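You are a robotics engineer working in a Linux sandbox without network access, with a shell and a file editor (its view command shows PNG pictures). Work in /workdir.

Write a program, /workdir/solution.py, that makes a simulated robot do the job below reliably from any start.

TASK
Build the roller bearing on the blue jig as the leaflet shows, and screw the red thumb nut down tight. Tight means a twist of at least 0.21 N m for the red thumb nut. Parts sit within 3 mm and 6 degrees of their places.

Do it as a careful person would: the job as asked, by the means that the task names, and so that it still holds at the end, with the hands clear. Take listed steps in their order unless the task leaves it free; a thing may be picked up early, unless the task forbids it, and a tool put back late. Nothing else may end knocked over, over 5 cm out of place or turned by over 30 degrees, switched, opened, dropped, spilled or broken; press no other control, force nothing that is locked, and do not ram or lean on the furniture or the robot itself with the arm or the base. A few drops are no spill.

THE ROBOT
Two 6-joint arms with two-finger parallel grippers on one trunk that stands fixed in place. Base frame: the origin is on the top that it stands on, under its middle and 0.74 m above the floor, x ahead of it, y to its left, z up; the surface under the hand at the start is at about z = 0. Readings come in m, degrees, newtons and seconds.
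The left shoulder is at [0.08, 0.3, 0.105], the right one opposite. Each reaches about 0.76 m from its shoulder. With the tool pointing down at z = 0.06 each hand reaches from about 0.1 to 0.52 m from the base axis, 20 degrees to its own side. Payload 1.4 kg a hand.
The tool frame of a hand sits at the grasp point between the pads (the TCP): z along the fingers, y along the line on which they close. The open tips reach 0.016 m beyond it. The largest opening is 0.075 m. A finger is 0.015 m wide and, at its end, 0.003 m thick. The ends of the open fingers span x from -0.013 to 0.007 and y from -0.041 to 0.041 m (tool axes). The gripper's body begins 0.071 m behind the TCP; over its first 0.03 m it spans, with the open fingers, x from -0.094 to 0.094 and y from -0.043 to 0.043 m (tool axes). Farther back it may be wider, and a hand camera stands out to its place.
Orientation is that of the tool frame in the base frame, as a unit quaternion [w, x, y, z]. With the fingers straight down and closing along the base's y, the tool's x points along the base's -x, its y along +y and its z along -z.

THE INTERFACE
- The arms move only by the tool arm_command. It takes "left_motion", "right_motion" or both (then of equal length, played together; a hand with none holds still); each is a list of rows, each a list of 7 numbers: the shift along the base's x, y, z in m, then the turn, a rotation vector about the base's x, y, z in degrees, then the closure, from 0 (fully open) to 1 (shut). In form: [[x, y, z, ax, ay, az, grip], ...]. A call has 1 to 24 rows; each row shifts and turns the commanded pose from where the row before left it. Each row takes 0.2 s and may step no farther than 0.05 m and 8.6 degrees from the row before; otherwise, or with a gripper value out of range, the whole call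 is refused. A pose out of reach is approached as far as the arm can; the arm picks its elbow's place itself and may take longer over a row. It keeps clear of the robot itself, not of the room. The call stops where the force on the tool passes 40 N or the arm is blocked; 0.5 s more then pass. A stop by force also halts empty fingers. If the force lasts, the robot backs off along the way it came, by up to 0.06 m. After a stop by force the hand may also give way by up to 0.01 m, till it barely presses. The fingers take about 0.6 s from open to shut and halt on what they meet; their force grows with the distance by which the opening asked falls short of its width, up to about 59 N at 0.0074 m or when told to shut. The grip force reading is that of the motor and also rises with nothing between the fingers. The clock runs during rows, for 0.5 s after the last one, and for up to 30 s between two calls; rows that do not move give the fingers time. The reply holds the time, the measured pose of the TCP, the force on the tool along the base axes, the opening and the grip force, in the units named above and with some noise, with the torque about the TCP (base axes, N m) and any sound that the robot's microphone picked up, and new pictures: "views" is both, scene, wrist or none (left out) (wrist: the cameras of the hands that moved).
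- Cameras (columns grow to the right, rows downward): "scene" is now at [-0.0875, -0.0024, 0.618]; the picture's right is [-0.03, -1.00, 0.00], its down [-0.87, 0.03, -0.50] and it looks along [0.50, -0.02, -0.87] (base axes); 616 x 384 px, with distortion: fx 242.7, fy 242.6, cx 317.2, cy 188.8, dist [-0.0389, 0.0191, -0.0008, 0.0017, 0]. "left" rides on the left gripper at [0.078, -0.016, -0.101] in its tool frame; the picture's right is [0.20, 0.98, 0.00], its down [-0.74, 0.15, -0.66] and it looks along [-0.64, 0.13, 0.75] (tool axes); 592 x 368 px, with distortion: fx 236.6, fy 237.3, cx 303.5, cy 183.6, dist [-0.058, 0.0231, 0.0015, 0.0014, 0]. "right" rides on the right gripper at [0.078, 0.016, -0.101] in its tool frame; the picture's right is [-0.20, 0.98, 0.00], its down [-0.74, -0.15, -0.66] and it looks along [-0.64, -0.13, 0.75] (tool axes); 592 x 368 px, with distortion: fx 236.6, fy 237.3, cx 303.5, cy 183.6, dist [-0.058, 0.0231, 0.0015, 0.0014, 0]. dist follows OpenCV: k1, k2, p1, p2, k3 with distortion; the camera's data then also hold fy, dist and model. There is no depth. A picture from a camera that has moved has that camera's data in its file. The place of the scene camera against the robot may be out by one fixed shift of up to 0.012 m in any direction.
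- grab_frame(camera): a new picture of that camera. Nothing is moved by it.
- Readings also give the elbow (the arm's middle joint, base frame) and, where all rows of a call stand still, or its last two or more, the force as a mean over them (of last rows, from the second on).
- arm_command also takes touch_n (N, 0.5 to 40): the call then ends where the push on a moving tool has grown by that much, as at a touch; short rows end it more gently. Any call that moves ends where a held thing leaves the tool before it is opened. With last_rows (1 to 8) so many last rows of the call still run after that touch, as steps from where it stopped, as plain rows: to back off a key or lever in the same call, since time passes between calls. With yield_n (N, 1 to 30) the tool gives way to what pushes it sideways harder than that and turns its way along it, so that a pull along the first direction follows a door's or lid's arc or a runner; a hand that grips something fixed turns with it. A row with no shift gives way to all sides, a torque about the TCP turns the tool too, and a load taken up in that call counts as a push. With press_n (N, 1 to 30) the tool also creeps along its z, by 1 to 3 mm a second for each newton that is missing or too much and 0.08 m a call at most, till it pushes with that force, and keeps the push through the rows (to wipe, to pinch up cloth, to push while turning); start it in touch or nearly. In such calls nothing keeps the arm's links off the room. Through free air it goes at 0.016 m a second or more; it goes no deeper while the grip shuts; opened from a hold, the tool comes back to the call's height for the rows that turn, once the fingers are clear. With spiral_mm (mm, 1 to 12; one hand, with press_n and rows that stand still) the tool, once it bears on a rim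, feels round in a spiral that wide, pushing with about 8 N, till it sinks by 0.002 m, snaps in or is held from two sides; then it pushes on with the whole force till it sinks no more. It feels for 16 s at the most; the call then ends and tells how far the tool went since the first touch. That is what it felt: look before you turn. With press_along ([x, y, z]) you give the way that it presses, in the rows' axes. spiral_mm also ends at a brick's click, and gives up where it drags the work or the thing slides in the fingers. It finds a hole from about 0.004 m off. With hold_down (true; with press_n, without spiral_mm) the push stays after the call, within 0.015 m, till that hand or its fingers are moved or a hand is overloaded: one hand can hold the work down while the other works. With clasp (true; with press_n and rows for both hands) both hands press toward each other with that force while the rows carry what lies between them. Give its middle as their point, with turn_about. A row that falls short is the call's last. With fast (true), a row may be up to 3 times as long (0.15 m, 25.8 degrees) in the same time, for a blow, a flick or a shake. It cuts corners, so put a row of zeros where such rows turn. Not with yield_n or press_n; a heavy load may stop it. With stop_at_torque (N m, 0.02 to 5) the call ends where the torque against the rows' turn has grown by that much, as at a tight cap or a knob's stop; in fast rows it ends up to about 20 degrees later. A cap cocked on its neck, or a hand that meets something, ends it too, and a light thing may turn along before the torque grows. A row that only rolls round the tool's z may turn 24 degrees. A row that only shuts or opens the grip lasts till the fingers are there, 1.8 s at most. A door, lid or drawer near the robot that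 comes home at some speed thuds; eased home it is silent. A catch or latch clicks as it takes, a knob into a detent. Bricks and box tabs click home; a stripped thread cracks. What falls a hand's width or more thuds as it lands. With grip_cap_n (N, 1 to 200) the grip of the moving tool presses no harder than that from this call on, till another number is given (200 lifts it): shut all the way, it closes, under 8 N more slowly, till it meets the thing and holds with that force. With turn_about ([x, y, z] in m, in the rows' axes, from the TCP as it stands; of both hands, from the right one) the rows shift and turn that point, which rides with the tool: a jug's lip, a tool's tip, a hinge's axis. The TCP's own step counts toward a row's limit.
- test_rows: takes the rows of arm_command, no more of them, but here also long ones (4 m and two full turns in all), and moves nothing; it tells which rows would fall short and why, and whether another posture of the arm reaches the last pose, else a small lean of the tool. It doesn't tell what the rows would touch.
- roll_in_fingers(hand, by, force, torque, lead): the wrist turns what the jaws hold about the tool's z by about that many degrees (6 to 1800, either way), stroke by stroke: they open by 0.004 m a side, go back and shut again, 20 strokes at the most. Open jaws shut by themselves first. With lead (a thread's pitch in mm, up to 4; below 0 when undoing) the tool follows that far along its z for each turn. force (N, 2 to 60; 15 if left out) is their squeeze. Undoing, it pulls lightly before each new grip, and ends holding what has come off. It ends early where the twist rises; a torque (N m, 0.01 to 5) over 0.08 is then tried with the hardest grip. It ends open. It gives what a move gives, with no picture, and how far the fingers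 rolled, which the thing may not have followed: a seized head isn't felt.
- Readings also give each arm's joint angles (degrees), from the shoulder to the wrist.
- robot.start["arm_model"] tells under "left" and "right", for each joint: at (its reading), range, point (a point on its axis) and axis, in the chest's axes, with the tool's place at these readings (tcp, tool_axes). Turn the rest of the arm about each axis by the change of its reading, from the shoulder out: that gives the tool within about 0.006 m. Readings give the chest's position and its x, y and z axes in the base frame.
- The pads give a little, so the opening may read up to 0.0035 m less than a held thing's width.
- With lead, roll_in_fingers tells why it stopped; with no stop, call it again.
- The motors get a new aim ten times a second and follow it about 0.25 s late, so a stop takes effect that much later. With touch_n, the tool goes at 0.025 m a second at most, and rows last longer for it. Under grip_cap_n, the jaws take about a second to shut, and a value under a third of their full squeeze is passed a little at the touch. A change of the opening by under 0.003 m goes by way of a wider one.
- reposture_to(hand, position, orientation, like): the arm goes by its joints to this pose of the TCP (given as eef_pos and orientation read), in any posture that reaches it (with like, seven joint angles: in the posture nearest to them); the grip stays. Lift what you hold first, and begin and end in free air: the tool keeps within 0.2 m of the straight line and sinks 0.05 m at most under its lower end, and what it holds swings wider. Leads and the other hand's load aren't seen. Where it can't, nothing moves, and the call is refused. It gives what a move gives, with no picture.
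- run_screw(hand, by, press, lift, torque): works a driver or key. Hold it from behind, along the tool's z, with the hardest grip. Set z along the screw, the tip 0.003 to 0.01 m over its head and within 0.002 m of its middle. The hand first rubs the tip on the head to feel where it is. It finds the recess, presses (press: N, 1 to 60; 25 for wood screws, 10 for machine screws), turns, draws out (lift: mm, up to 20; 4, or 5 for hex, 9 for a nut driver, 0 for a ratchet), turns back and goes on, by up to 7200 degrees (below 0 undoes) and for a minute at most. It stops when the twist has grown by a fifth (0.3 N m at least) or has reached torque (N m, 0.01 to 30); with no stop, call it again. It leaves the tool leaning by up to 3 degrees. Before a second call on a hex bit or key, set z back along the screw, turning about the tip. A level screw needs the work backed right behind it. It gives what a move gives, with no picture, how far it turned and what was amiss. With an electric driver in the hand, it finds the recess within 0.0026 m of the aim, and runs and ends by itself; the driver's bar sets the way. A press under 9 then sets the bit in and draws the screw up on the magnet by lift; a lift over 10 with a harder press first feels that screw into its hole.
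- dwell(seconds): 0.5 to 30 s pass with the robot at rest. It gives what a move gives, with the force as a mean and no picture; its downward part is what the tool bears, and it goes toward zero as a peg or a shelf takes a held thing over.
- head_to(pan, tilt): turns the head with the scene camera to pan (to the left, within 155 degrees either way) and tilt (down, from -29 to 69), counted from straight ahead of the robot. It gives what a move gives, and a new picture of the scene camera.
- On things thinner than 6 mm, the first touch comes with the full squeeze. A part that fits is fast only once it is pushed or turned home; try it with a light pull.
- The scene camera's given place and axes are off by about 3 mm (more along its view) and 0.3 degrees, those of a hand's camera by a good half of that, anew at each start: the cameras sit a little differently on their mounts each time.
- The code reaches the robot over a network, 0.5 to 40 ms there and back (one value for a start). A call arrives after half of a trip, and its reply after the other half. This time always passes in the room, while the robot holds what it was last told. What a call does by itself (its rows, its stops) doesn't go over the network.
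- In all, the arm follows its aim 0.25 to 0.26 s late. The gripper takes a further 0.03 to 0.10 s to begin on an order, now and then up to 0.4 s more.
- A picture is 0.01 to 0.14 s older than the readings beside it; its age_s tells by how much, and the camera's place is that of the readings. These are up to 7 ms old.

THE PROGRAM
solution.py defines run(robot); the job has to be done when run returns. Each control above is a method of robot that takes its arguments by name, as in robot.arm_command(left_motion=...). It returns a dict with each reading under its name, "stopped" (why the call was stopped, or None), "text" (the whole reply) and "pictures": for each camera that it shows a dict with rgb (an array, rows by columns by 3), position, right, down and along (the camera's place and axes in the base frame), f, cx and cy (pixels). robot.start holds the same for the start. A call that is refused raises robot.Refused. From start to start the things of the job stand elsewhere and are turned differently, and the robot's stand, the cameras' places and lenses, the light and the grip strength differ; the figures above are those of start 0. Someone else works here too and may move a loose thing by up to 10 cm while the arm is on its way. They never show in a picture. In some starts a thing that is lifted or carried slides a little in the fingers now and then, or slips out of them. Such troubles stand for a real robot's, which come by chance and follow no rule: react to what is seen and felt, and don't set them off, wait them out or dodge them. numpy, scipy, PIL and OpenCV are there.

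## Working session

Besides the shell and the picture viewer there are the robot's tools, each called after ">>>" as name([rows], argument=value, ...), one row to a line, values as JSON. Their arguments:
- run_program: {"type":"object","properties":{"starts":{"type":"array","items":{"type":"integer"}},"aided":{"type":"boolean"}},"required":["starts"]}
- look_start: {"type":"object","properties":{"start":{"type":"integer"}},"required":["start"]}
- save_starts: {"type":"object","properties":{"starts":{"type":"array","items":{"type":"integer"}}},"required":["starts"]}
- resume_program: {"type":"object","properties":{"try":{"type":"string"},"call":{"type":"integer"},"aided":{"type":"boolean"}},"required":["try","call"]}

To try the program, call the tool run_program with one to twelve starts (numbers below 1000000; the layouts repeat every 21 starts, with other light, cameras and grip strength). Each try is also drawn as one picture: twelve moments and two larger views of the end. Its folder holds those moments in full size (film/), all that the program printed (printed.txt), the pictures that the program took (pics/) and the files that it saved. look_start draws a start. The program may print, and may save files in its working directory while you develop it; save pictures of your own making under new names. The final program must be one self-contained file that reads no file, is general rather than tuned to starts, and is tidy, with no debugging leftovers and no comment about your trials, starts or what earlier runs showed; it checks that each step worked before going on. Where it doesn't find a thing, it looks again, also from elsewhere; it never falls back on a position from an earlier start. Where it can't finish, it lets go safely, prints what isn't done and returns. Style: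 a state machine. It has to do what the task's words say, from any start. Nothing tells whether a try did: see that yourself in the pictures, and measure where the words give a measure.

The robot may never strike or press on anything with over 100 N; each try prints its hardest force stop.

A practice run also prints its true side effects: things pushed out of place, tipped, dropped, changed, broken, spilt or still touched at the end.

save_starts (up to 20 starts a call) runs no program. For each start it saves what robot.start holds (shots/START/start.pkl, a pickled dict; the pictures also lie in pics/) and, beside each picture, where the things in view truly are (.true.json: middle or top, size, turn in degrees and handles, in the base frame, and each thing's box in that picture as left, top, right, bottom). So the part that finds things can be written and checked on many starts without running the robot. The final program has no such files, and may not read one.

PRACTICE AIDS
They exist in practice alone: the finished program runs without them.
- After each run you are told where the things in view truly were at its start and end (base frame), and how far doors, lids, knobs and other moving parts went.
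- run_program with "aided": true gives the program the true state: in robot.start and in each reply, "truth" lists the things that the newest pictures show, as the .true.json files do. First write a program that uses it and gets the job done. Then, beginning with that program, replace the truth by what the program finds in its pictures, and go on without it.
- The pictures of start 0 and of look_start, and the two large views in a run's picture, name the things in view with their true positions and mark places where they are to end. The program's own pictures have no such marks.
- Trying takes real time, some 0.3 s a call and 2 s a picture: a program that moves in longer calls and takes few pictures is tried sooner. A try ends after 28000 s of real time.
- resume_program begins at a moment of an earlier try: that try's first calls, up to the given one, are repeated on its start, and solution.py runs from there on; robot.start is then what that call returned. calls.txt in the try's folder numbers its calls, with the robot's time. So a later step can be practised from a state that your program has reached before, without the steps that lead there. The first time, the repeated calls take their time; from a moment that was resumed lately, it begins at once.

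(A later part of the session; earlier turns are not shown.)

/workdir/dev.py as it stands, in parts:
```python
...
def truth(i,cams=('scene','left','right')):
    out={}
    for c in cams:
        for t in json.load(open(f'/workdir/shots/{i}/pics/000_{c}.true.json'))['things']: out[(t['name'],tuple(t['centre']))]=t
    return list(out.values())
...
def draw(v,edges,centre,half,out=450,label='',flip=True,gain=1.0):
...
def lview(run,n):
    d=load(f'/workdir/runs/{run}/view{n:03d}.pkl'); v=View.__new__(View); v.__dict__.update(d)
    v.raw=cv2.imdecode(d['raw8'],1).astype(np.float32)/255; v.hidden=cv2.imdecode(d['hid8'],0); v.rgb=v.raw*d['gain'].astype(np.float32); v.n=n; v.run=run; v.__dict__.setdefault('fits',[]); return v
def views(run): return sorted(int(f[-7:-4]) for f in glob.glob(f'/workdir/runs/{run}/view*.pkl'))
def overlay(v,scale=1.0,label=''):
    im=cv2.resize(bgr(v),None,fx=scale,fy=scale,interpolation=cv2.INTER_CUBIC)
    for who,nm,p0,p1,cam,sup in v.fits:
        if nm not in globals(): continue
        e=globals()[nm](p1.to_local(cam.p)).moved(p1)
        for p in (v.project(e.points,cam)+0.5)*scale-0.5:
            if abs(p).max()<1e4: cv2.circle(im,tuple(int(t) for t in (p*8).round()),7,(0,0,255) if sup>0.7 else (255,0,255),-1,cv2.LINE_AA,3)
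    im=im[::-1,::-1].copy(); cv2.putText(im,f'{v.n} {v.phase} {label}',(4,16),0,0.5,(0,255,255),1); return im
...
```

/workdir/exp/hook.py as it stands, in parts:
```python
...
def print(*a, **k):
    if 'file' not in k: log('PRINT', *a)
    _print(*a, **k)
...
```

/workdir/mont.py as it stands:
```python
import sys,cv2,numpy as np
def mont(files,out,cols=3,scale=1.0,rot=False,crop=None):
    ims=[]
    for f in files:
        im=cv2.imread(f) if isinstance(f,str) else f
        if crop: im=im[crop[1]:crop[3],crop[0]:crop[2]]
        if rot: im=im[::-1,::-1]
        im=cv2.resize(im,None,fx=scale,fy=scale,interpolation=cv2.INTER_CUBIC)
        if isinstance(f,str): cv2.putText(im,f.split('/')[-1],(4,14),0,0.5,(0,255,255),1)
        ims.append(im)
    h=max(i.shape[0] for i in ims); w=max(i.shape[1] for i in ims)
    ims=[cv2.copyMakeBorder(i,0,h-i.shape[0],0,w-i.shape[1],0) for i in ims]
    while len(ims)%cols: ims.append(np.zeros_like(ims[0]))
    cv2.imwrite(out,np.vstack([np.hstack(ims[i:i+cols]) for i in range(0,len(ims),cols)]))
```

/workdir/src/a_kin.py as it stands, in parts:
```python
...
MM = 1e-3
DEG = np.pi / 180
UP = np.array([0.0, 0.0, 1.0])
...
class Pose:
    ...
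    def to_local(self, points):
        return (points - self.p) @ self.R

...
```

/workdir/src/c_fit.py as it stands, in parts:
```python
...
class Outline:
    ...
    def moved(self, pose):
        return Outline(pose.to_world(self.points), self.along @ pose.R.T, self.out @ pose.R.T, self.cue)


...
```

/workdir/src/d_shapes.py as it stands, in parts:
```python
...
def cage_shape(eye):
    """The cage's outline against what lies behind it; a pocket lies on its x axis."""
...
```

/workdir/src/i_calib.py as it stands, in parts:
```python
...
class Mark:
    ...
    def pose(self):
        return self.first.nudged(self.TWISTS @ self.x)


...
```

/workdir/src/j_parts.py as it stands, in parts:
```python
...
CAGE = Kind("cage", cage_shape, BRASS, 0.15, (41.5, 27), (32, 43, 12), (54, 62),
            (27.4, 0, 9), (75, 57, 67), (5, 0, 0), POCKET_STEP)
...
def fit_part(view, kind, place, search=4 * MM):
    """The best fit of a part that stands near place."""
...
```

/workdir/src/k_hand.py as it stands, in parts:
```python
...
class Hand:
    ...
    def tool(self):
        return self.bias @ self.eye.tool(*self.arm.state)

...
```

```bash
cd /workdir && cat exp/hook.py dev.py sum.py && awk -F'[][]' '$2+0>=20 && $2+0<=60' runs/037_start117/trace.txt | cut -c1-260
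```

```text
# ======================= development hook (not part of the final program) =======================
import io, os, pickle, sys, time, traceback
np.set_printoptions(precision=2, suppress=True, linewidth=200)
_G = globals()
_LOG = open('trace.txt', 'w')
_S = {'calls': 0, 'robot': None, 'job': None, 'views': 0, 'reply': None, 'fits': [], 'state': ''}
def log(*a):
    r = _S['reply']; print(f"[{_S['calls']:3d} {r['time_s'] if r else 0:6.1f}]", *a, file=_LOG, flush=True)
class _Pk(pickle.Pickler):
    def persistent_id(self, o):
        if o is _S['robot']: return 'robot'
        if isinstance(o, (type, type(log), Kind)):
            for k, v in _G.items():
                if v is o and getattr(o, '__module__', __name__) == __name__: return k
        if isinstance(o, dict) and 'pictures' in o and o is not _S['reply']: return ('small', {k: v for k, v in o.items() if k not in ('pictures', 'truth', 'text')})
class _Up(pickle.Unpickler):
    def persistent_load(self, k): return _S['robot'] if k == 'robot' else k[1] if isinstance(k, tuple) else _G[k]
class _Robot:
    def __init__(self, r): self._r = r; self.start = r.start; self.Refused = r.Refused
    def __getattr__(self, name):
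        f = getattr(self._r, name)
        def call(*a, **k):
            t = time.time(); r = f(*a, **k); _S['calls'] += 1
            if 'time_s' in r: _S['reply'] = r
            h = k.get('hand') or ('left' if 'left_motion' in k else 'right' if 'right_motion' in k else None)
            if h and h + '_eef_pos' in r:
                log('   ', name, h, len(k.get(h + '_motion', [])), 'p', np.array(r[h + '_eef_pos']) * 1e3, 'w %.1f' % (r[h + '_gripper_width'] * 1e3), 'F', r[h + '_ft_force'], 'T', r[h + '_ft_torque'][2],
                    *(['STOP', r['stopped']] if r.get('stopped') else []), *[(x, r[x]) for x in r if 'sound' in x or 'heard' in x], '%.1fs' % (time.time() - t))
            else: log('   ', name, k)
            return r
        return call
def _wrap(cls, name, after=None, before=None):
    f = getattr(cls, name) if cls else _G[name]
    def g(*a, **k):
        b = before(*a, **k) if before else None
        r = f(*a, **k)
        if after: after(r, b, *a, **k)
        return r
    g.__name__ = name
    setattr(cls, name, g) if cls else _G.__setitem__(name, g)
def _fit(r, b, view, shape, pose, *a, **k):
    who = sys._getframe(2).f_code.co_name
    if who == 'check_mount' and _S['calls']: return
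    if who in ('fit_part', 'find_slab', 'find_leaflet') and not (who == 'fit_part' and sys._getframe(3).f_code.co_name == 'refresh' and _S['job'].move and flat_distance(pose.p, _S['job'].move.part.pose.p) < 0.005): return
    d = pose.twist_to(r.pose); nm = getattr(shape, '__name__', 'filled_cage')
    if r.count or who != 'sight': log('      fit', who, nm, 'sup %.2f n %d' % (r.support, r.count), 'd', d[:3] * 1e3, d[3:] / DEG)
    view.__dict__.setdefault('fits', []).append((who, nm, pose, r.pose, view.pose, r.support))
def _flush():
    for n, view, extra in _S['fits']:
        with open(f'view{n:03d}.pkl', 'wb') as f:
            d = {k: v for k, v in view.__dict__.items() if k not in ('raw', 'rgb', 'hidden')}
            d['raw8'] = cv2.imencode('.png', (view.raw * 255).round().astype(np.uint8))[1]; d['hid8'] = cv2.imencode('.png', view.hidden)[1]
            d['gain'] = view.rgb.sum((0, 1)) / view.raw.sum((0, 1)); d.update(extra); _Pk(f).dump(d)
    _S['fits'] = []
def _look(view, b, job, *a, **k):
    h = job.hand; n = _S['calls']; _flush()
    _S['fits'].append((n, view, dict(hand=h.name, state=h.arm.state, tool=h.tool, held=h.held, kind=h.part and h.part.kind, jig=job.bench.jig, opening=h.arm.opening, phase=_S['state'],
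                                     built=[(p.kind, p.pose) for p in job.bench.built], truth=_S['reply'].get('truth'))))
    m = h.eye.tool(*h.arm.state).twist_to(h.tool); log('      look bias', m[:3] * 1e3, m[3:] / DEG)
def _swung(r, b, hand, point, goal):
    log('      swung', r[[1, 3, 4]] / DEG, 'part-goal', (point - goal) * 1e3, *(['tilt', hand.part_pose.R[:2, 2] / DEG] if hand.part else []), 'q', hand.arm.q / DEG)
def _follow(r, b, arm, legs, *a, **k):
    with open('follow.pkl', 'ab') as f: pickle.dump((_S['state'], arm.name, r, arm.q, arm.load, arm.learnt, k.get('settle', a[1] if len(a) > 1 else 1), legs[-1][1], arm.lead(*r)), f)
    log('      miss', (arm.links - legs[-1][0]) / DEG, 'mm', (forward(arm.name, arm.links).p - forward(arm.name, legs[-1][0]).p) * 1e3)
def _trim(r, b, arm, links, tol): log('      trim miss', ((arm.links - links) / DEG)[[1, 3, 4]])
def _move(m, b, *a):
    log('   move', m and (m.hand.name, m.part.kind.name, m.part.pose.p * 1e3, 'pitch %.0f' % (np.arcsin(m.grip.R[0, 2]) / DEG), 'cost %.2f' % m.cost, 'q', m.pick.above / DEG, 'direct', m.direct), 'cpu %.1f' % (time.process_time() - b))
def _hold(r, b, hand, view, standing=False):
    held = hand.held; log('      held', r, held.p * 1e3, held.R[:, 2] / DEG, 'vs plan', (held @ _S['job'].move.grip).p * 1e3)
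_wrap(None, 'fit_outline', _fit); _wrap(Job, 'look', _look); _wrap(Hand, 'swung', _swung); _wrap(Arm, 'follow', _follow); _wrap(Arm, 'trim', _trim)
_wrap(Planner, 'next_move', _move, lambda *a: time.process_time()); _wrap(Hand, 'measure_held', _hold)
def _state(name):
    f = getattr(Job, name)
    def g(self):
        _flush(); _S['state'] = name; b = self.bench
        log('==', name, len(b.built) if b else '', *([[(p.kind.name[:3], *(p.pose.p[:2] * 1e3).round().astype(int).tolist()) for p in b.loose]] if b and _S.get('last') == 'survey' else []))
        if name == 'choose' and b.built: log('   built', [(p.kind.name[:3], p.pose.p[:2] * 1e3, round(p.pose.yaw / DEG, 1)) for p in b.built[:2]], 'jig', b.jig.p * 1e3, round(b.jig.yaw / DEG, 1))
        _S['last'] = name
        if name in SAVE:
            with open(f"job{_S['calls']:03d}.pkl", 'wb') as fh: _Pk(fh).dump((self, name, _S['calls']))
        if STOP and STOP(self, name) or not RESUME and _S['reply']['time_s'] > 2100: log('hook stop'); return None
        return f(self)
    g.__name__ = name; setattr(Job, name, g)
_src = open(__file__).read() if '__file__' in _G else ''
for _n in STATES: _state(_n)
_print = print
def print(*a, **k):
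    if 'file' not in k: log('PRINT', *a)
    _print(*a, **k)
def run(robot):
    _S['robot'] = robot = _Robot(robot); _S['reply'] = robot.start
    try:
        if RESUME:
            job, name, _S['calls'] = _Up(open(RESUME, 'rb')).load()
            if 'PATCH' in _G: PATCH(job)
            name = RESUME_STATE or name
        else: job, name = Job(robot), 'begin'
        _S['job'] = job; job.run(getattr(job, name))
    except Exception:
        log(traceback.format_exc()); _print(traceback.format_exc()[-900:])
    _flush(); log('end'); _print('calls', _S['calls'], 'built', len(_S['job'].bench.built))
from scipy.optimize import least_squares
import glob,pickle,json,sys,time
exec(''.join(open(f).read() for f in sorted(glob.glob('/workdir/src/*.py'))))
np.set_printoptions(precision=4,suppress=True,linewidth=200)
from mont import mont
def start(i): return pickle.load(open(f'/workdir/shots/{i}/start.pkl','rb'))
def truth(i,cams=('scene','left','right')):
    out={}
    for c in cams:
        for t in json.load(open(f'/workdir/shots/{i}/pics/000_{c}.true.json'))['things']: out[(t['name'],tuple(t['centre']))]=t
    return list(out.values())
def bgr(v): return np.clip(v.rgb[...,::-1]*255,0,255).astype(np.uint8)
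def tool_read(r,h):
    q=r[h+'_orientation']; return Pose(r[h+'_eef_pos'],Rotation.from_quat([*q[1:],q[0]]).as_matrix())
def draw(v,edges,centre,half,out=450,label='',flip=True,gain=1.0):
    uv=v.project(np.array(centre)[None])[0]; s=out/(2*half*v.focal[0]/v.pose.to_local(np.array(centre))[2]); f=-s if flip else s
    M=np.array([[f,0,out/2-f*uv[0]],[0,f,out/2-f*uv[1]]]); b=np.clip(bgr(v)*gain,0,255).astype(np.uint8); im=cv2.warpAffine(b,M,(out,out),flags=cv2.INTER_CUBIC)
    cols=[(0,0,255),(255,0,255),(0,255,255),(255,128,0)]
    for k,e in enumerate(edges):
        if e is None: continue
        pts=e.points if hasattr(e,'points') else e
        if len(pts)==0: continue
        for p in v.project(pts)@M[:,:2].T+M[:,2]: cv2.circle(im,tuple(int(t) for t in (p*8).round()),8,cols[k%4],-1,cv2.LINE_AA,3)
    cv2.putText(im,label,(4,16),0,0.5,(0,255,255),1); return im
class _Up(pickle.Unpickler):
    def persistent_load(self,k): return None if k=='robot' else k[1] if isinstance(k,tuple) else globals()[k]
def load(f): return _Up(open(f,'rb')).load()
def lview(run,n):
    d=load(f'/workdir/runs/{run}/view{n:03d}.pkl'); v=View.__new__(View); v.__dict__.update(d)
    v.raw=cv2.imdecode(d['raw8'],1).astype(np.float32)/255; v.hidden=cv2.imdecode(d['hid8'],0); v.rgb=v.raw*d['gain'].astype(np.float32); v.n=n; v.run=run; v.__dict__.setdefault('fits',[]); return v
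def views(run): return sorted(int(f[-7:-4]) for f in glob.glob(f'/workdir/runs/{run}/view*.pkl'))
def overlay(v,scale=1.0,label=''):
    im=cv2.resize(bgr(v),None,fx=scale,fy=scale,interpolation=cv2.INTER_CUBIC)
    for who,nm,p0,p1,cam,sup in v.fits:
        if nm not in globals(): continue
        e=globals()[nm](p1.to_local(cam.p)).moved(p1)
        for p in (v.project(e.points,cam)+0.5)*scale-0.5:
            if abs(p).max()<1e4: cv2.circle(im,tuple(int(t) for t in (p*8).round()),7,(0,0,255) if sup>0.7 else (255,0,255),-1,cv2.LINE_AA,3)
    im=im[::-1,::-1].copy(); cv2.putText(im,f'{v.n} {v.phase} {label}',(4,16),0,0.5,(0,255,255),1); return im
def plot(series,w=600,h=260,label='',lim=None):
    im=np.full((h,w,3),255,np.uint8); X=np.concatenate([s[0] for s in series]); Y=np.concatenate([s[1] for s in series])
    x0,x1,y0,y1=X.min(),X.max(),*(lim or (Y.min(),Y.max()))
    for k,(x,y) in enumerate(series):
        p=np.c_[10+(np.array(x)-x0)/(x1-x0+1e-9)*(w-20),h-10-(np.array(y)-y0)/(y1-y0+1e-9)*(h-30)].astype(np.int32); c=[(0,0,255),(255,0,0),(0,150,0),(0,150,200),(150,0,150)][k%5]
        cv2.polylines(im,[p],False,c,1,cv2.LINE_AA)
        for t in p: cv2.circle(im,tuple(int(u) for u in t),2,c,-1)
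    cv2.putText(im,f'{label} x {x0:.2f}..{x1:.2f} y {y0:.2f}..{y1:.2f}',(4,14),0,0.45,(0,0,0),1); cv2.rectangle(im,(0,0),(w-1,h-1),(0,0,0)); return im
def close(v,half=0.035,out=400,edges=True,centre=None,label=''):
    P=v.tool@v.held if v.held else None; E=[]
    if edges:
        for who,nm,p0,p1,cam,sup in v.fits:
            if nm in globals() and who!='sight': E.append(globals()[nm](p1.to_local(cam.p)).moved(p1))
    c=centre if centre is not None else (P.to_world(UP*v.kind.height/2) if P else v.tool.to_world(np.array([0,0,0.025])))
    return draw(v,E,c,half,out,f'{v.n} {v.phase} {label}')
def follows(run):
    f=open(f'/workdir/runs/{run}/follow.pkl','rb'); out=[]
    while True:
        try: out.append(pickle.load(f))
        except EOFError: return out
"""python3 sum.py RUN... : one line per built part"""
import re,sys
for run in sys.argv[1:]:
    out=[];last=None
    for l in open(f'/workdir/runs/{run}/trace.txt'):
        m=re.match(r'\[\s*(\d+)\s+([\d.]+)\] (.*)',l)
        if not m: continue
        n,t,s=m.groups(); w=s.split()
        if w[0]=='==':
            k=w[2] if len(w)>2 else ''
            if k!=last: out.append(f'\n{k:>2} [{n} {float(t):.0f}s]'); last=k
            c={'choose':'','approach':'a','grasp':'g','carry':'c','line_up':'','insert':'i','release':'r','inspect':'','screw':'s','regrip':''}.get(w[1],f' {w[1]}@{n} ')
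            out.append(c)
        elif w[0]=='move' and w[1]!='None': out.append(' '+w[1][2].upper()+('f' if 'fallen' in s else '')+':')
        elif w[0]=='PRINT': out.append(f' !{s[6:].replace("Setback: the ","")[:45]}@{n} ')
        elif w[:2]==['fit','seated']: out.append('('+w[4]+')')
    print(run,''.join(out))
[ 20   99.0]     arm_command left 3 p [263.8 111.1  89.8] w 57.7 F [-0.7, -0.5, -2.7] T 0.04 2.2s
[ 21  100.1]     arm_command left 3 p [263.8 111.2  89.8] w 57.7 F [-0.2, 1.3, -2.9] T -0.01 2.8s
[ 22  101.3]     arm_command left 3 p [263.4 111.5  89.9] w 57.7 F [-0.1, 0.9, -2.8] T -0.01 2.7s
[ 22  101.3]       trim miss [-1.19 -0.01  0.03]
[ 22  101.3] == insert 0
[ 22  101.3]       swung [ 1.61 -0.13  0.05] part-goal [ 0.11 -0.42  7.04] tilt [-0.61  0.17] q [-42.98   7.8   13.71  64.81  -0.31   2.1 ]
[ 23  103.7]     arm_command left 9 p [263.4 111.8  71.5] w 57.7 F [1.5, -1.0, -2.4] T -0.02 3.8s
[ 23  103.7]       miss [ 0.06  0.26 -0.01 -0.18 -0.04 -0.01] mm [ 0.57 -0.33 -1.26]
[ 24  105.9]     arm_command left 8 p [262.9 110.4  40.7] w 57.7 F [1.0, -0.4, 0.6] T 0.02 3.6s
[ 24  105.9]       miss [-0.12 -0.29 -0.39  0.3   0.01  0.05] mm [ 0.57 -1.25  2.87]
[ 24  105.9] == release 0
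[ 25  108.5]     arm_command left 9 p [262.8 112.2 109.8] w 63.5 F [-0.6, 0.5, -0.2] T 0.02 5.7s
[ 25  108.5]       miss [-0.05 -0.2   0.49 -0.36 -0.06  0.1 ] mm [-0.74  0.25 -1.21]
[ 25  108.5] == inspect 0
[ 25  108.5]       fit sight tray_shape sup 1.00 n 176 d [-0.91 -1.37  0.41] [-0.17 -0.   -0.1 ]
[ 25  108.5]       fit sight jig_shape sup 0.90 n 123 d [-0.8  -0.78 -0.27] [-0.13 -0.02 -0.15]
[ 25  108.5]       look bias [0.36 0.56 0.21] [ 0.05 -0.05  0.1 ]
[ 25  108.5]       fit seated inner_ring_shape sup 0.94 n 49 d [-0.72 -0.12  0.07] [ 0.01 -0.02  0.  ]
[ 25  108.5] == choose 1
[ 25  108.5]    built [('inn', array([-0.72, -0.11]), -0.0)] jig [268.95 121.64   0.  ] 0.2
[ 25  108.5]    move ('left', 'cage', array([ 65.22, 153.97,   0.  ]), 'pitch 0', 'cost 1.28', 'q', array([-73.88, -17.61,  38.75,  65.4 ,  -0.95, -42.68]), 'direct', True) cpu 2.5
[ 25  108.5] == approach 1
[ 26  113.9]     arm_command left 9 p [ 76.4 125.4  80.9] w 74.7 F [0.4, -0.9, 0.1] T -0.02 7.4s
[ 26  113.9]       miss [ 0.53  0.39  0.26 -0.27 -0.34  0.54] mm [ 0.8   0.53 -2.02]
[ 26  113.9]       fit sight tray_shape sup 1.00 n 13 d [ 0.   -1.3   1.34] [ 0.22 -0.04 -0.04]
[ 26  113.9]       fit sight jig_shape sup 1.00 n 45 d [-0.05 -1.61  1.07] [-0.58 -0.41 -0.13]
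[ 26  113.9]       look bias [ 0.03  0.72 -0.36] [0.2  0.03 0.09]
[ 26  113.9] == grasp 1
[ 27  119.8]     arm_command left 8 p [ 77.3 124.8  29. ] w 74.7 F [-0.2, 0.2, 0.5] T -0.01 4.6s
[ 27  119.8]       miss [ 0.03 -0.26  0.1   0.4   0.08  0.03] mm [-0.19  1.95  0.37]
[ 27  119.8]       swung [ 0.   -0.62 -0.17] part-goal [-0.25  2.66  0.25] q [-73.88 -14.28  49.03  51.69  -0.76 -42.8 ]
[ 28  121.0]     arm_command left 3 p [ 77.8 123.3  28.9] w 74.7 F [0.5, -0.9, 0.2] T -0.02 1.5s
[ 28  121.0]       trim miss [0.   0.24 0.24]
[ 29  122.4]     arm_command left 1 p [ 77.8 123.2  28.9] w 62.3 F [0.6, -0.2, 0.0] T 0.03 5.5s
[ 29  122.4]       fit sight jig_shape sup 1.00 n 13 d [0.31 0.   0.47] [-0.    0.06  0.  ]
[ 29  122.4]       look bias [-0.  0. -0.] [-0.  0.  0.]
[ 29  122.4]       fit measure_held cage_shape sup 0.83 n 194 d [-0.22 -0.16  0.84] [-0.06 -0.13  0.33]
[ 29  122.4]       fit measure_held cage_shape sup 0.84 n 197 d [-0.22 -0.16  0.85] [-0.05 -0.13  0.32]
[ 29  122.4]       fit measure_held cage_shape sup 0.82 n 193 d [-0.22 -0.16 -2.11] [-0.08 -0.13  0.32]
[ 29  122.4]       fit measure_held cage_shape sup 0.84 n 197 d [-0.22 -0.15  3.84] [-0.05 -0.12  0.32]
[ 29  122.4]       fit measure_held cage_shape sup 0.82 n 193 d [-0.21 -0.13  6.78] [-0.05 -0.08  0.29]
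[ 29  122.4]       fit measure_held cage_shape sup 0.83 n 197 d [-0.19 -0.11  9.64] [-0.06 -0.08  0.2 ]
[ 29  122.4]       held True [27.76 -0.27 24.93] [ -0.09  -0.04 -57.3 ] vs plan [ 0.32 -0.1  -0.53]
[ 29  122.4] == carry 1
[ 30  127.3]     arm_command left 15 p [229.1  85.8 116. ] w 62.4 F [-7.5, -0.1, -2.2] T 0.16 9.3s
[ 30  127.3]       miss [-1.26  0.22  0.63  4.84 -5.37 -2.97] mm [-33.54   4.69  -1.96]
[ 30  127.3]       fit sight tray_shape sup 0.98 n 228 d [4.39 1.46 0.55] [ 0.08 -0.5   0.05]
[ 30  127.3]       fit sight jig_shape sup 0.35 n 24 d [-1.04  1.23 -0.73] [-0.62 -0.65 -0.  ]
[ 30  127.3]       look bias [-2.04 -0.72 -0.28] [-0.04  0.35 -0.2 ]
[ 30  127.3]       fit measure_held cage_shape sup 0.15 n 35 d [ 0.34 -0.05 -1.28] [ 0.5   0.04 -0.12]
[ 30  127.3]       fit measure_held cage_shape sup 0.20 n 50 d [ 1.06 -0.78 -3.47] [-2.33 -0.09  0.24]
[ 30  127.3]       fit measure_held cage_shape sup 0.13 n 31 d [ 2.09 -0.91  0.58] [ 0.13  0.01 -0.06]
[ 30  127.3]       fit measure_held cage_shape sup 0.20 n 51 d [ 0.91 -1.12 -0.92] [-2.66 -0.11  0.34]
[ 30  127.3]       fit measure_held cage_shape sup 0.19 n 44 d [ 0.52 -2.37  1.61] [ 0.32 -0.   -0.04]
[ 30  127.3]       fit measure_held cage_shape sup 0.18 n 47 d [ 0.12 -2.43  2.82] [-4.08 -0.15  0.58]
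[ 30  127.3]       held False [27.76 -0.27 24.93] [ -0.09  -0.04 -57.3 ] vs plan [ 0.32 -0.1  -0.53]
[ 30  127.3] PRINT Setback: the cage has shifted in the fingers
[ 30  127.3] == recover 1
[ 30  127.3] == set_down 1
[ 31  132.7]     arm_command left 17 p [313.6 284.3  77.8] w 62.4 F [0.0, 0.5, -1.2] T -0.04 8.3s
[ 31  132.7]       miss [-0.14  0.03 -0.02  0.13  0.26  0.32] mm [-0.44  0.41 -0.01]
[ 31  132.7]       fit sight jig_shape sup 1.00 n 48 d [ 1.08 -0.69 -1.92] [-0.18  0.62 -0.72]
[ 31  132.7]       look bias [-1.57  0.78  1.55] [-0.1  -0.02  0.19]
[ 32  137.8]     arm_command left 9 p [309.8 282.5  26. ] w 62.3 F [-1.3, 0.3, 3.2] T -0.02 6.3s
[ 32  137.8]       miss [ 0.01 -0.7  -0.44  1.88  0.    0.03] mm [-4.27  0.29  5.46]
[ 33  140.0]     arm_command left 7 p [311.6 283.   77.5] w 75.1 F [-0.3, 0.5, -0.4] T -0.03 3.7s
[ 33  140.0]       miss [-0.04  0.17  0.06 -0.46 -0.06 -0.03] mm [ 1.51 -0.45 -1.18]
[ 33  140.0] == choose 1
[ 33  140.0]    built [('inn', array([-0.72, -0.11]), -0.0)] jig [269.05 121.61   0.  ] 0.2
[ 33  140.0]    move ('left', 'cage', array([279.98, 285.47,   0.  ]), 'pitch 0', 'cost 0.25', 'q', array([-2.95,  2.93, 21.77, 62.46, -0.45, -3.18]), 'direct', True) cpu 2.4
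[ 33  140.0] == approach 1
[ 34  143.8]     arm_command left 4 p [307.5 284.1  77.2] w 75.1 F [1.7, -0.4, 1.0] T 0.0 5.2s
[ 34  143.8]       miss [-0.14  0.22  0.15  0.08  0.06  0.17] mm [-1.25 -0.24 -1.43]
[ 34  143.8]       fit sight jig_shape sup 0.98 n 48 d [ 0.77 -0.26 -0.56] [ 0.01  0.04 -0.15]
[ 34  143.8]       look bias [-0.5   0.14  0.17] [-0.02  0.05  0.04]
[ 34  143.8] == grasp 1
[ 35  150.5]     arm_command left 8 p [301.5 284.6  40.3] w 75.1 F [0.0, 2.9, 15.3] T -0.03 6.8s
[ 35  150.5]       miss [ 0.5  -1.57 -1.73  4.73 -0.76  0.18] mm [-7.78  0.26 15.11]
[ 35  150.5]       swung [ 3.51 -2.97  0.04] part-goal [-8.1  -0.07 15.59] q [-1.11  4.6  29.25 54.48 -1.28 -9.19]
[ 36  151.6]     arm_command left 3 p [301.5 284.4  39.5] w 75.1 F [-2.2, 3.1, 13.9] T -0.01 2.4s
[ 37  152.8]     arm_command left 3 p [301.5 284.3  39.5] w 75.1 F [-1.7, 2.5, 14.4] T -0.01 1.4s
[ 38  154.0]     arm_command left 3 p [301.6 284.4  39.5] w 75.1 F [0.1, 2.1, 15.3] T -0.04 1.6s
[ 39  155.1]     arm_command left 3 p [301.6 284.3  39.6] w 75.1 F [0.7, 2.5, 15.6] T -0.02 1.5s
[ 40  156.3]     arm_command left 3 p [301.6 284.3  39.6] w 75.1 F [-0.2, 1.7, 15.0] T 0.04 1.4s
[ 41  157.4]     arm_command left 3 p [301.6 284.2  39.5] w 75.1 F [-0.1, 2.8, 13.9] T 0.01 1.6s
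[ 42  158.6]     arm_command left 3 p [301.6 284.2  39.5] w 75.1 F [0.1, 2.8, 14.6] T -0.01 1.4s
[ 43  159.7]     arm_command left 3 p [301.6 284.2  39.4] w 75.1 F [0.0, 3.2, 15.7] T 0.01 2.5s
[ 43  159.7]       trim miss [-1.94  4.25 -0.55]
[ 43  159.7] PRINT Setback: the fingers did not get down beside the cage
[ 43  159.7] == recover 1
[ 44  162.2]     arm_command left 9 p [301.6 284.  108.9] w 75.1 F [1.1, 1.3, -0.6] T 0.01 4.7s
[ 44  162.2]       miss [-0.03 -0.09  0.2  -0.15 -0.05 -0.1 ] mm [-0.31 -0.33 -0.49]
[ 44  162.2]       fit sight jig_shape sup 0.98 n 59 d [ 0.83 -1.55 -2.16] [-0.82 -0.02 -0.7 ]
[ 44  162.2]       look bias [-0.83  0.71  0.87] [0.05 0.04 0.26]
[ 44  162.2] == choose 1
[ 44  162.2]    built [('inn', array([-0.72, -0.11]), -0.0)] jig [269.41 121.46   0.  ] 0.2
[ 44  162.2]    move ('left', 'cage', array([280.  , 280.97,   0.  ]), 'pitch 0', 'cost 0.26', 'q', array([-9.41,  2.46, 22.19, 62.44, -0.56, 12.24]), 'direct', True) cpu 2.2
[ 44  162.2] == approach 1
[ 45  170.7]     arm_command left 7 p [305.2 267.3  76.1] w 75.1 F [0.8, 0.0, -0.4] T 0.02 8.4s
[ 45  170.7]       miss [ 0.18  0.2   0.47 -0.36 -0.06 -0.4 ] mm [-1.    0.48 -2.76]
[ 45  170.7]       fit sight jig_shape sup 0.96 n 73 d [ 0.38 -0.83 -0.97] [-0.01 -0.21 -0.01]
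[ 45  170.7]       look bias [-0.3   0.44  0.48] [0.   0.03 0.04]
[ 45  170.7] == grasp 1
[ 46  176.9]     arm_command left 8 p [298.7 268.2  40.7] w 74.5 F [0.7, -1.1, 18.4] T 0.03 6.4s
[ 46  176.9]       miss [-0.04 -1.63 -1.92  4.98  0.32  0.06] mm [-7.45  2.05 16.06]
[ 46  176.9]       swung [ 3.78 -3.02 -0.26] part-goal [-7.76  1.94 16.59] q [-9.74  4.21 29.5  54.59 -0.12 12.33]
[ 47  178.1]     arm_command left 3 p [299.2 268.8  40. ] w 74.5 F [-0.5, -2.4, 14.8] T -0.03 1.7s
[ 48  179.3]     arm_command left 3 p [298.9 267.9  40.2] w 74.5 F [0.3, -1.0, 16.1] T 0.0 1.7s
[ 49  180.4]     arm_command left 3 p [298.9 268.   40.1] w 74.5 F [-0.5, -0.7, 16.5] T -0.01 1.9s
[ 50  181.6]     arm_command left 3 p [298.9 268.1  40.2] w 74.5 F [-0.3, -1.0, 15.8] T -0.01 3.0s
[ 51  182.7]     arm_command left 3 p [298.9 268.   40.2] w 74.5 F [0.7, 0.2, 15.8] T 0.01 2.1s
[ 52  183.9]     arm_command left 3 p [299.1 268.8  40.2] w 74.5 F [0.2, -2.2, 15.8] T 0.03 2.0s
[ 53  185.1]     arm_command left 3 p [299.1 268.7  40.2] w 74.5 F [1.7, -2.9, 16.1] T -0.01 1.7s
[ 54  186.2]     arm_command left 3 p [299.1 268.6  40.2] w 74.5 F [1.1, -2.4, 16.7] T -0.03 1.9s
[ 54  186.2]       trim miss [-1.91  4.67  0.6 ]
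[ 54  186.2] PRINT Setback: the fingers did not get down beside the cage
[ 54  186.2] == recover 1
[ 55  188.6]     arm_command left 9 p [301.  268.5 106.2] w 75.0 F [0.1, -0.7, -0.1] T 0.0 5.7s
[ 55  188.6]       miss [-0.09  0.27  0.14 -0.49  0.03 -0.08] mm [ 1.36 -0.58 -1.93]
[ 55  188.6]       fit sight tray_shape sup 1.00 n 24 d [-1.09 -0.37  0.25] [-0.28  0.03 -0.35]
[ 55  188.6]       fit sight jig_shape sup 0.96 n 100 d [ 0.08  0.05 -0.35] [-0.28 -0.03 -0.08]
[ 55  188.6]       look bias [-0.14 -0.15  0.24] [ 0.03 -0.    0.01]
[ 55  188.6] == choose 1
[ 55  188.6]    built [('inn', array([-0.72, -0.11]), -0.0)] jig [269.35 121.46   0.  ] 0.1
[ 55  188.6]    move None cpu 2.3
[ 55  188.6] == search 1
[ 55  188.6] == survey 1
[ 56  201.2]     arm_command left 15 p [ 12.8 574.2 146.9] w 75.0 F [-0.7, 0.0, -0.7] T -0.01 10.3s
[ 56  201.2]       miss [-0.28 -0.17  0.99 -0.52 -0.07  0.1 ] mm [ 1.76 -1.42 -3.55]
[ 57  202.8]     head_to {'pan': 0, 'tilt': 62}
[ 58  204.4]     head_to {'pan': 45, 'tilt': 62}
[ 59  206.5]     head_to {'pan': -45, 'tilt': 62}
[ 59  206.5]       fit sight tray_shape sup 1.00 n 264 d [1.63 4.34 4.01] [-0.08 -1.34 -0.18]
[ 59  206.5]       fit sight jig_shape sup 0.95 n 143 d [2.04 5.47 4.37] [ 0.17 -0.71  0.07]
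[ 59  206.5]       fit sight tray_shape sup 1.00 n 264 d [-2.84  4.41  3.61] [-0.15 -0.4  -0.26]
[ 59  206.5]       fit sight jig_shape sup 0.97 n 146 d [-3.11  5.17  5.98] [ 0.13 -0.4  -0.07]
[ 59  206.5]       fit sight tray_shape sup 1.00 n 264 d [3.31 1.16 4.98] [-0.11 -0.26 -0.41]
[ 59  206.5]       fit sight jig_shape sup 0.95 n 138 d [5.02 1.86 4.32] [ 0.27 -0.44 -0.25]
[ 59  206.5] == choose 1 [('out', 211, 391), ('cla', 374, 12), ('thu', 401, -213), ('ang', 399, 236), ('cag', 281, 282), ('rol', 166, 115), ('rol', 163, 35), ('rol', 64, 47), ('rol', 114, 57), ('rol', 88, -7), ('rol', 292, -236), ('rol', 53, -172), ('rol', 394
[ 59  206.5]    built [('inn', array([-0.72, -0.11]), -0.0)] jig [269.92 121.26   0.  ] 0.5
[ 59  206.5]    move ('left', 'cage', array([281.19, 282.29,   0.  ]), 'pitch 0', 'cost 0.29', 'q', array([  5.82,   0.29,  24.53,  62.36,  -0.41, -32.43]), 'direct', True) cpu 2.1
[ 59  206.5] == approach 1
[ 60  226.4]     arm_command left 15 p [307.9 296.5  81. ] w 75.0 F [-1.4, 0.2, 0.4] T -0.01 16.1s
[ 60  226.4]       miss [-0.26 -0.18 -0.29 -0.28 -0.47 -0.2 ] mm [ 2.95 -2.34  1.98]
[ 60  226.4]       fit sight jig_shape sup 1.00 n 6 d [-0.93 -0.92 -0.23] [ 0.13  0.07 -0.12]
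[ 60  226.4]       look bias [-0.  0. -0.] [ 0. -0. -0.]
[ 60  226.4] == grasp 1
```

```bash
cd /workdir && cat > exp/q1.py <<'E'
from dev import *
run='037_start117'
ims=[overlay(lview(run,n),1.3) for n in (26,29,30,31,34,44)]
mont(ims,'v/a.png',2)
for n in (26,29,30,31,34,44,45):
    v=lview(run,n); print(n,[(t['name'],np.round(t['centre'],4).tolist(),t.get('turn')) for t in v.truth['things'] if 'cage' in t['name'] or 'inner' in t['name']] if isinstance(v.truth,dict) else [(t['name'],np.round(t['centre'],4).tolist(),t.get('turn_deg',t.get('turn'))) for t in v.truth if 'cage' in t['name'] or 'inner' in t['name']])
E
python3 -c "exec(open('exp/q1.py').read())"
```

```text
26 [('ribbed inner ring', [0.27, 0.12, 0.028], None), ('brass cage', [0.067, 0.152, 0.013], None)]
29 [('ribbed inner ring', [0.27, 0.12, 0.028], None), ('brass cage', [0.067, 0.152, 0.013], None)]
30 [('ribbed inner ring', [0.27, 0.12, 0.028], None), ('brass cage', [0.228, 0.116, 0.091], None)]
31 [('ribbed inner ring', [0.27, 0.12, 0.028], None), ('brass cage', [0.292, 0.284, 0.052], None)]
34 [('ribbed inner ring', [0.27, 0.12, 0.028], None), ('brass cage', [0.282, 0.28, 0.013], None)]
44 [('ribbed inner ring', [0.27, 0.12, 0.028], None), ('brass cage', [0.281, 0.279, 0.013], None)]
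45 [('ribbed inner ring', [0.27, 0.12, 0.028], None), ('brass cage', [0.281, 0.279, 0.013], None)]
```

View /workdir/v/a.png

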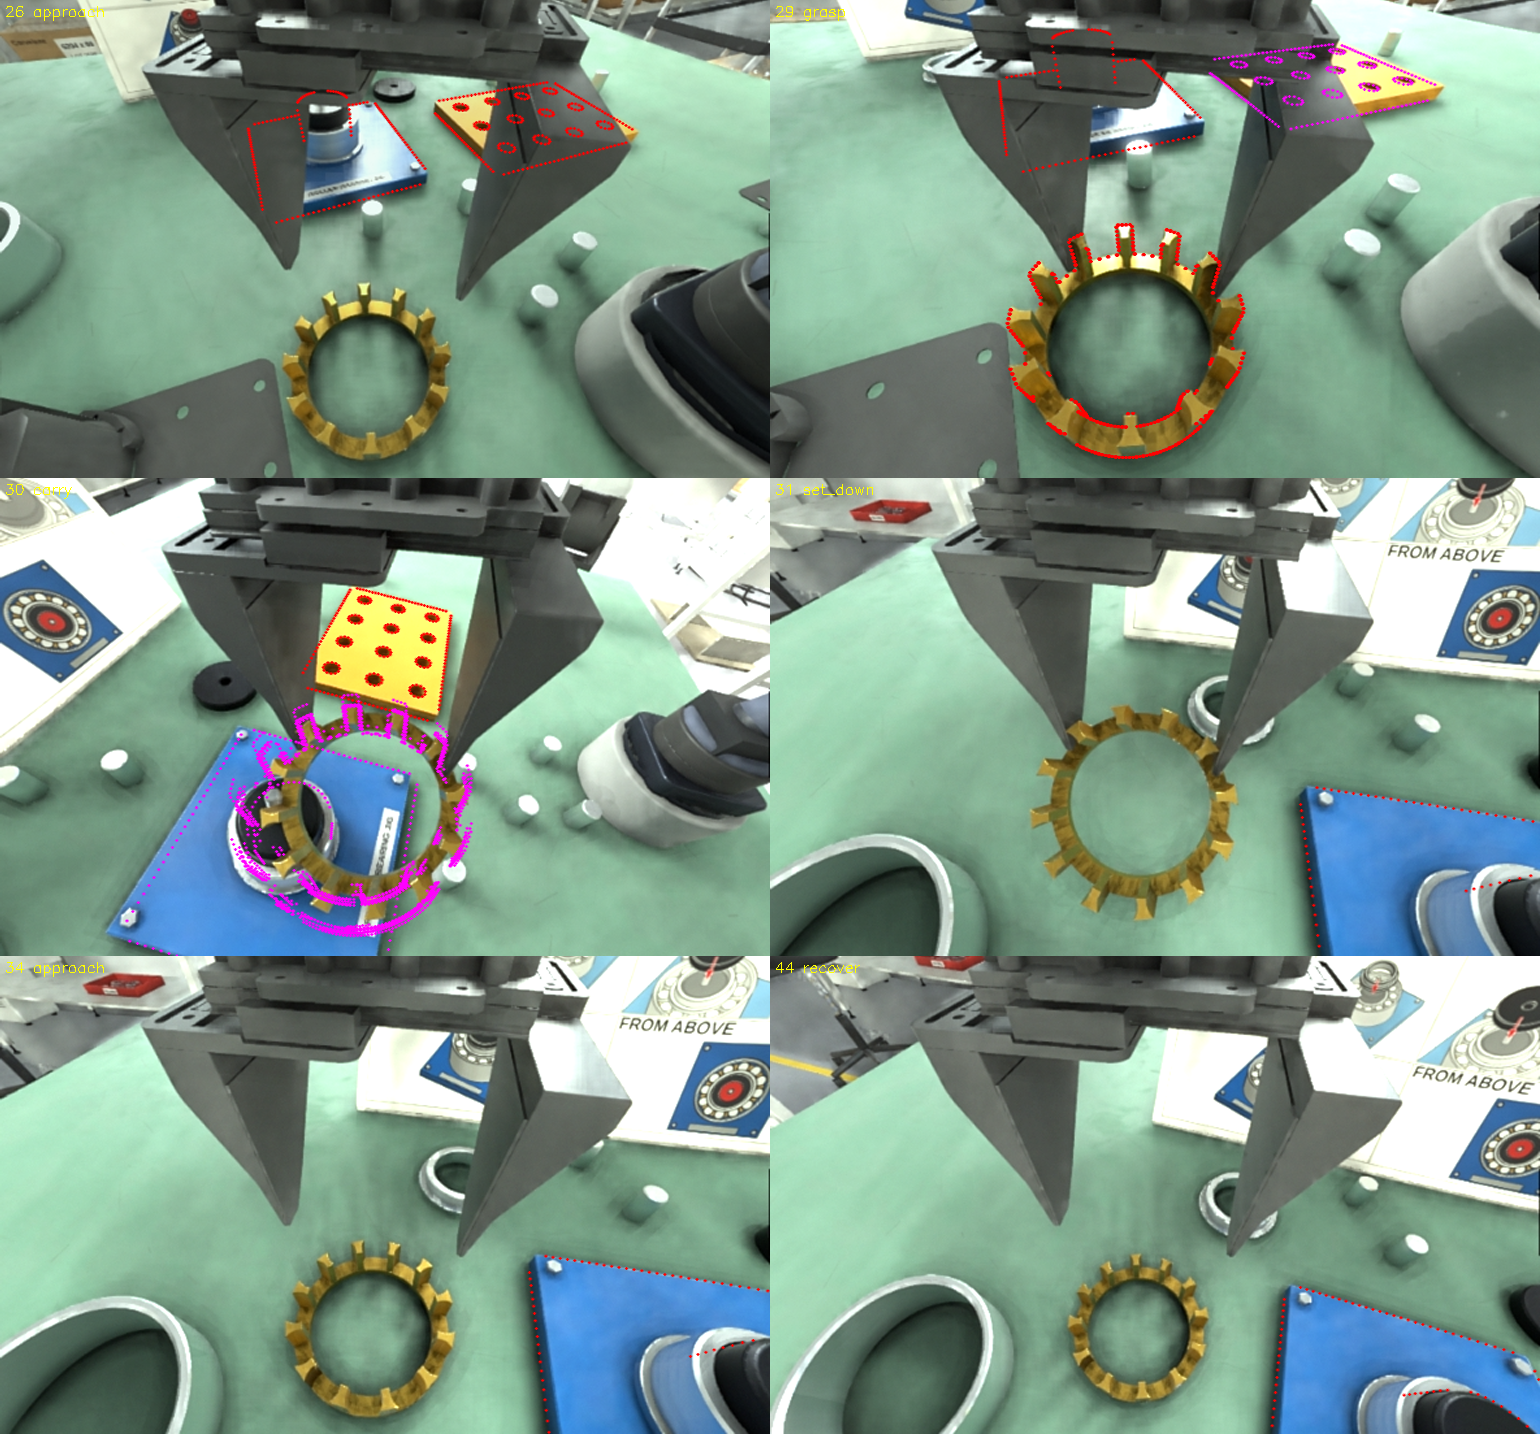

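```bash
cd /workdir && cat > exp/q1.py <<'E'
from dev import *
ims=[]
for run,ns in (('037_start117',(26,34,45,60)),('037_start112',None)):
    if ns is None:
        ns=[n for n in views(run) if lview(run,n).phase=='approach' and n<70][1:5]
    for n in ns:
        v=lview(run,n); T=[t for t in (v.truth['things'] if isinstance(v.truth,dict) else v.truth) if 'cage' in t['name']]
        if not T: continue
        c=np.array(T[0]['centre'])*[1,1,0]
        f=fit_part(v,CAGE,c,10*MM); print(run,n,T[0],f.pose.p*1e3,f.pose.yaw/DEG,f.support,f.count,'tool',v.tool.p*1e3,v.tool.yaw/DEG)
        ims.append(draw(v,[cage_shape(f.pose.to_local(v.pose.p)).moved(f.pose)],c+UP*0.012,0.055,450,f'{run} {n}'))
mont(ims,'v/a.png',4)
E
python3 -c "exec(open('exp/q1.py').read())"; grep -n "def cage_shape" -B12 -A32 src/d_shapes.py; grep -n "FINGER_SECTIONS =" -A12 src/d_shapes.py
```

```text
037_start117 26 {'name': 'brass cage', 'centre': [0.067, 0.152, 0.013], 'size': [0.083, 0.083, 0.027], 'yaw': 29.0, 'tilt': 0, 'foot_top_z': [0.0, 0.027]} [ 66.7018 153.0664   0.009 ] -1.1658701058993852 0.9580152671755725 251 tool [ 88.9017 141.6422  77.3965] 148.6556789183922
037_start117 34 {'name': 'brass cage', 'centre': [0.282, 0.28, 0.013], 'size': [0.083, 0.083, 0.027], 'yaw': 67.0, 'tilt': 0, 'foot_top_z': [0.0, 0.027]} [280.7678 282.2201   0.7595] 7.480734432611294 0.9784172661870504 272 tool [305.5987 285.8565  78.0701] 179.80718148836314
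037_start117 45 {'name': 'brass cage', 'centre': [0.281, 0.279, 0.013], 'size': [0.083, 0.083, 0.027], 'yaw': 68.0, 'tilt': 0, 'foot_top_z': [0.0, 0.027]} [280.4875 281.0942   0.9389] 8.009444621630152 0.9621212121212122 254 tool [304.0373 271.5492  77.4315] 158.565485171442
037_start117 60 {'name': 'brass cage', 'centre': [0.281, 0.279, 0.013], 'size': [0.083, 0.083, 0.027], 'yaw': 68.0, 'tilt': 0, 'foot_top_z': [0.0, 0.027]} [280.0901 282.1489  -0.8364] 8.25645201111031 0.9676258992805755 269 tool [305.4082 296.4127  81.4152] -141.7988199395672
037_start112 28 {'name': 'brass cage', 'centre': [0.394, 0.308, 0.013], 'size': [0.083, 0.083, 0.027], 'yaw': -76.0, 'tilt': 0, 'foot_top_z': [0.0, 0.027]} [394. 308.   0.] 0.0 0.0 0 tool [137.6506 -61.1324  79.6216] 105.68606391454485
037_start112 45 {'name': 'brass cage', 'centre': [0.394, 0.308, 0.013], 'size': [0.083, 0.083, 0.027], 'yaw': -76.0, 'tilt': 0, 'foot_top_z': [0.0, 0.027]} [399.1315 308.4348   0.8233] 13.939763367698383 0.9868421052631579 225 tool [427.4129 323.6591  78.0486] -165.42758320809483
037_start112 56 {'name': 'brass cage', 'centre': [0.395, 0.302, 0.013], 'size': [0.083, 0.083, 0.027], 'yaw': -75.0, 'tilt': 0, 'foot_top_z': [0.0, 0.027]} [400.4022 304.3318  -0.1817] 14.9887049234611 0.9784172661870504 272 tool [427.0579 296.3628  78.254 ] 164.90592495172436
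120-    r = np.hypot(points[..., 0], points[..., 1])
121-    turn = wrap(np.arctan2(points[..., 1], points[..., 0]), POCKET_STEP)
122-    in_pocket = r * r + PITCH_RADIUS ** 2 - 2 * r * PITCH_RADIUS * np.cos(turn) < POCKET_RADIUS ** 2
123-    return (r > CAGE_BASE[0]) & (r < CAGE_BASE[1]) & ((points[..., 2] <= CAGE_BASE[3]) | ~in_pocket)
124-
125-
126-def prong_corner(radius, sign):
127-    """A corner of the prong that stands on the x axis."""
128-    pocket = np.arccos((radius ** 2 + PITCH_RADIUS ** 2 - POCKET_RADIUS ** 2) / (2 * radius * PITCH_RADIUS))
129-    return radius * heading(sign * (POCKET_STEP / 2 - pocket))
130-
131-
132:def cage_shape(eye):
133-    """The cage's outline against what lies behind it; a pocket lies on its x axis."""
134-    bore, radius, _, floor = CAGE_BASE
135-    top = UP * CAGE_TOP
136-    edges = [near_half(radius, 0.0, BRASS, 40, eye), near_half(radius, floor, BRASS, 40, eye, far=True),
137-             near_half(bore, floor, BRASS, 40, eye, bore=True)]
138-    for k in range(POCKETS):
139-        frame = Pose(R=rot_z((k + 0.5) * POCKET_STEP))
140-        corners = frame.to_world(np.array([prong_corner(r, s) for r in (bore, radius) for s in (-1, 1)]))
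141-        aside = unit(np.cross(UP, corners.mean(0) - eye))
142-        for s in (-1, 1):
143-            corner = corners[np.argmax(corners @ aside * s)]
144-            edges.append(line_edge(corner + UP * (floor + 2 * MM), corner + top, aside * s, BRASS, 7))
145-        edges.append(line_edge(corners[0] + top, corners[1] + top, -frame.R[:, 0], BRASS, 2))
146-        edges.append(line_edge(corners[2] + top, corners[3] + top, frame.R[:, 0], BRASS, 4))
147-    edges = joined(edges)
148-    beside = edges.points + 1.5 * MM * edges.out
149-    levels = (np.linspace(0, CAGE_TOP, 19)[:, None] - beside[:, 2]) / (eye[2] - beside[:, 2])
150-    return edges[~in_cage(beside + levels[..., None] * (eye - beside)).any(0)]
151-
152-
153-def filled_cage_shape(pockets, eye):
154-    """The cage on the jig, by its foot, the tops of its prongs and those of the rollers in these pockets."""
155-    places = [Pose(heading(k * POCKET_STEP) * PITCH_RADIUS, rot_z(k * POCKET_STEP)) for k in range(POCKETS)]
156-    top = joined([circle_edge(7.8 * MM, CAGE_TOP, BRASS, 4, True, s * np.pi / 2 - 0.45, 0.9) for s in (1, -1)])
157-    edges = joined([near_half(CAGE_BASE[1], 0.0, BRASS, 40, eye)] + [top.moved(place) for place in places]
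158-                   + [circle_edge(CAGE_BASE[1], CAGE_TOP, BRASS, 3, False, (k + 0.5) * POCKET_STEP - 0.08, 0.16) for k in range(POCKETS)])
159-    rollers = [places[k].shifted(places[k].R[:, 0] * 0.25 * MM + UP * CAGE_BASE[3]) for k in pockets]
160-    for roller in rollers:
161-        edges = edges[~behind(roller.to_local(edges.points), roller.to_local(eye), (0.0, 7.5 * MM, 0.0, 25 * MM), 0.3 * MM)]
162-    return joined([edges] + [roller_shape(eye)[::2].moved(roller) for roller in rollers])
163-
164-
102:FINGER_SECTIONS = np.array([(16.5, -3, 6, 2.5), (11, -10, 6.5, 3.3), (-12, -28, 7, 7), (-52, -52, 9, 24), (-71, -62, 9, 24)]) * MM
103-
104-
105-def finger_blocks(opening):
106-    """The corners of the convex pieces of both fingers, in the tool's frame."""
107-    return [np.array([(x, s * (opening / 2 + y), z) for z, x0, x1, thick in FINGER_SECTIONS[k:k + 2]
108-                      for x in (x0, x1) for y in (0, thick)])
109-            for s in (1, -1) for k in range(len(FINGER_SECTIONS) - 1)]
110-
111-
112-def block(x, y, z):
113-    return np.array([(a, b, c) for a in x for b in y for c in z], float)
114-
```

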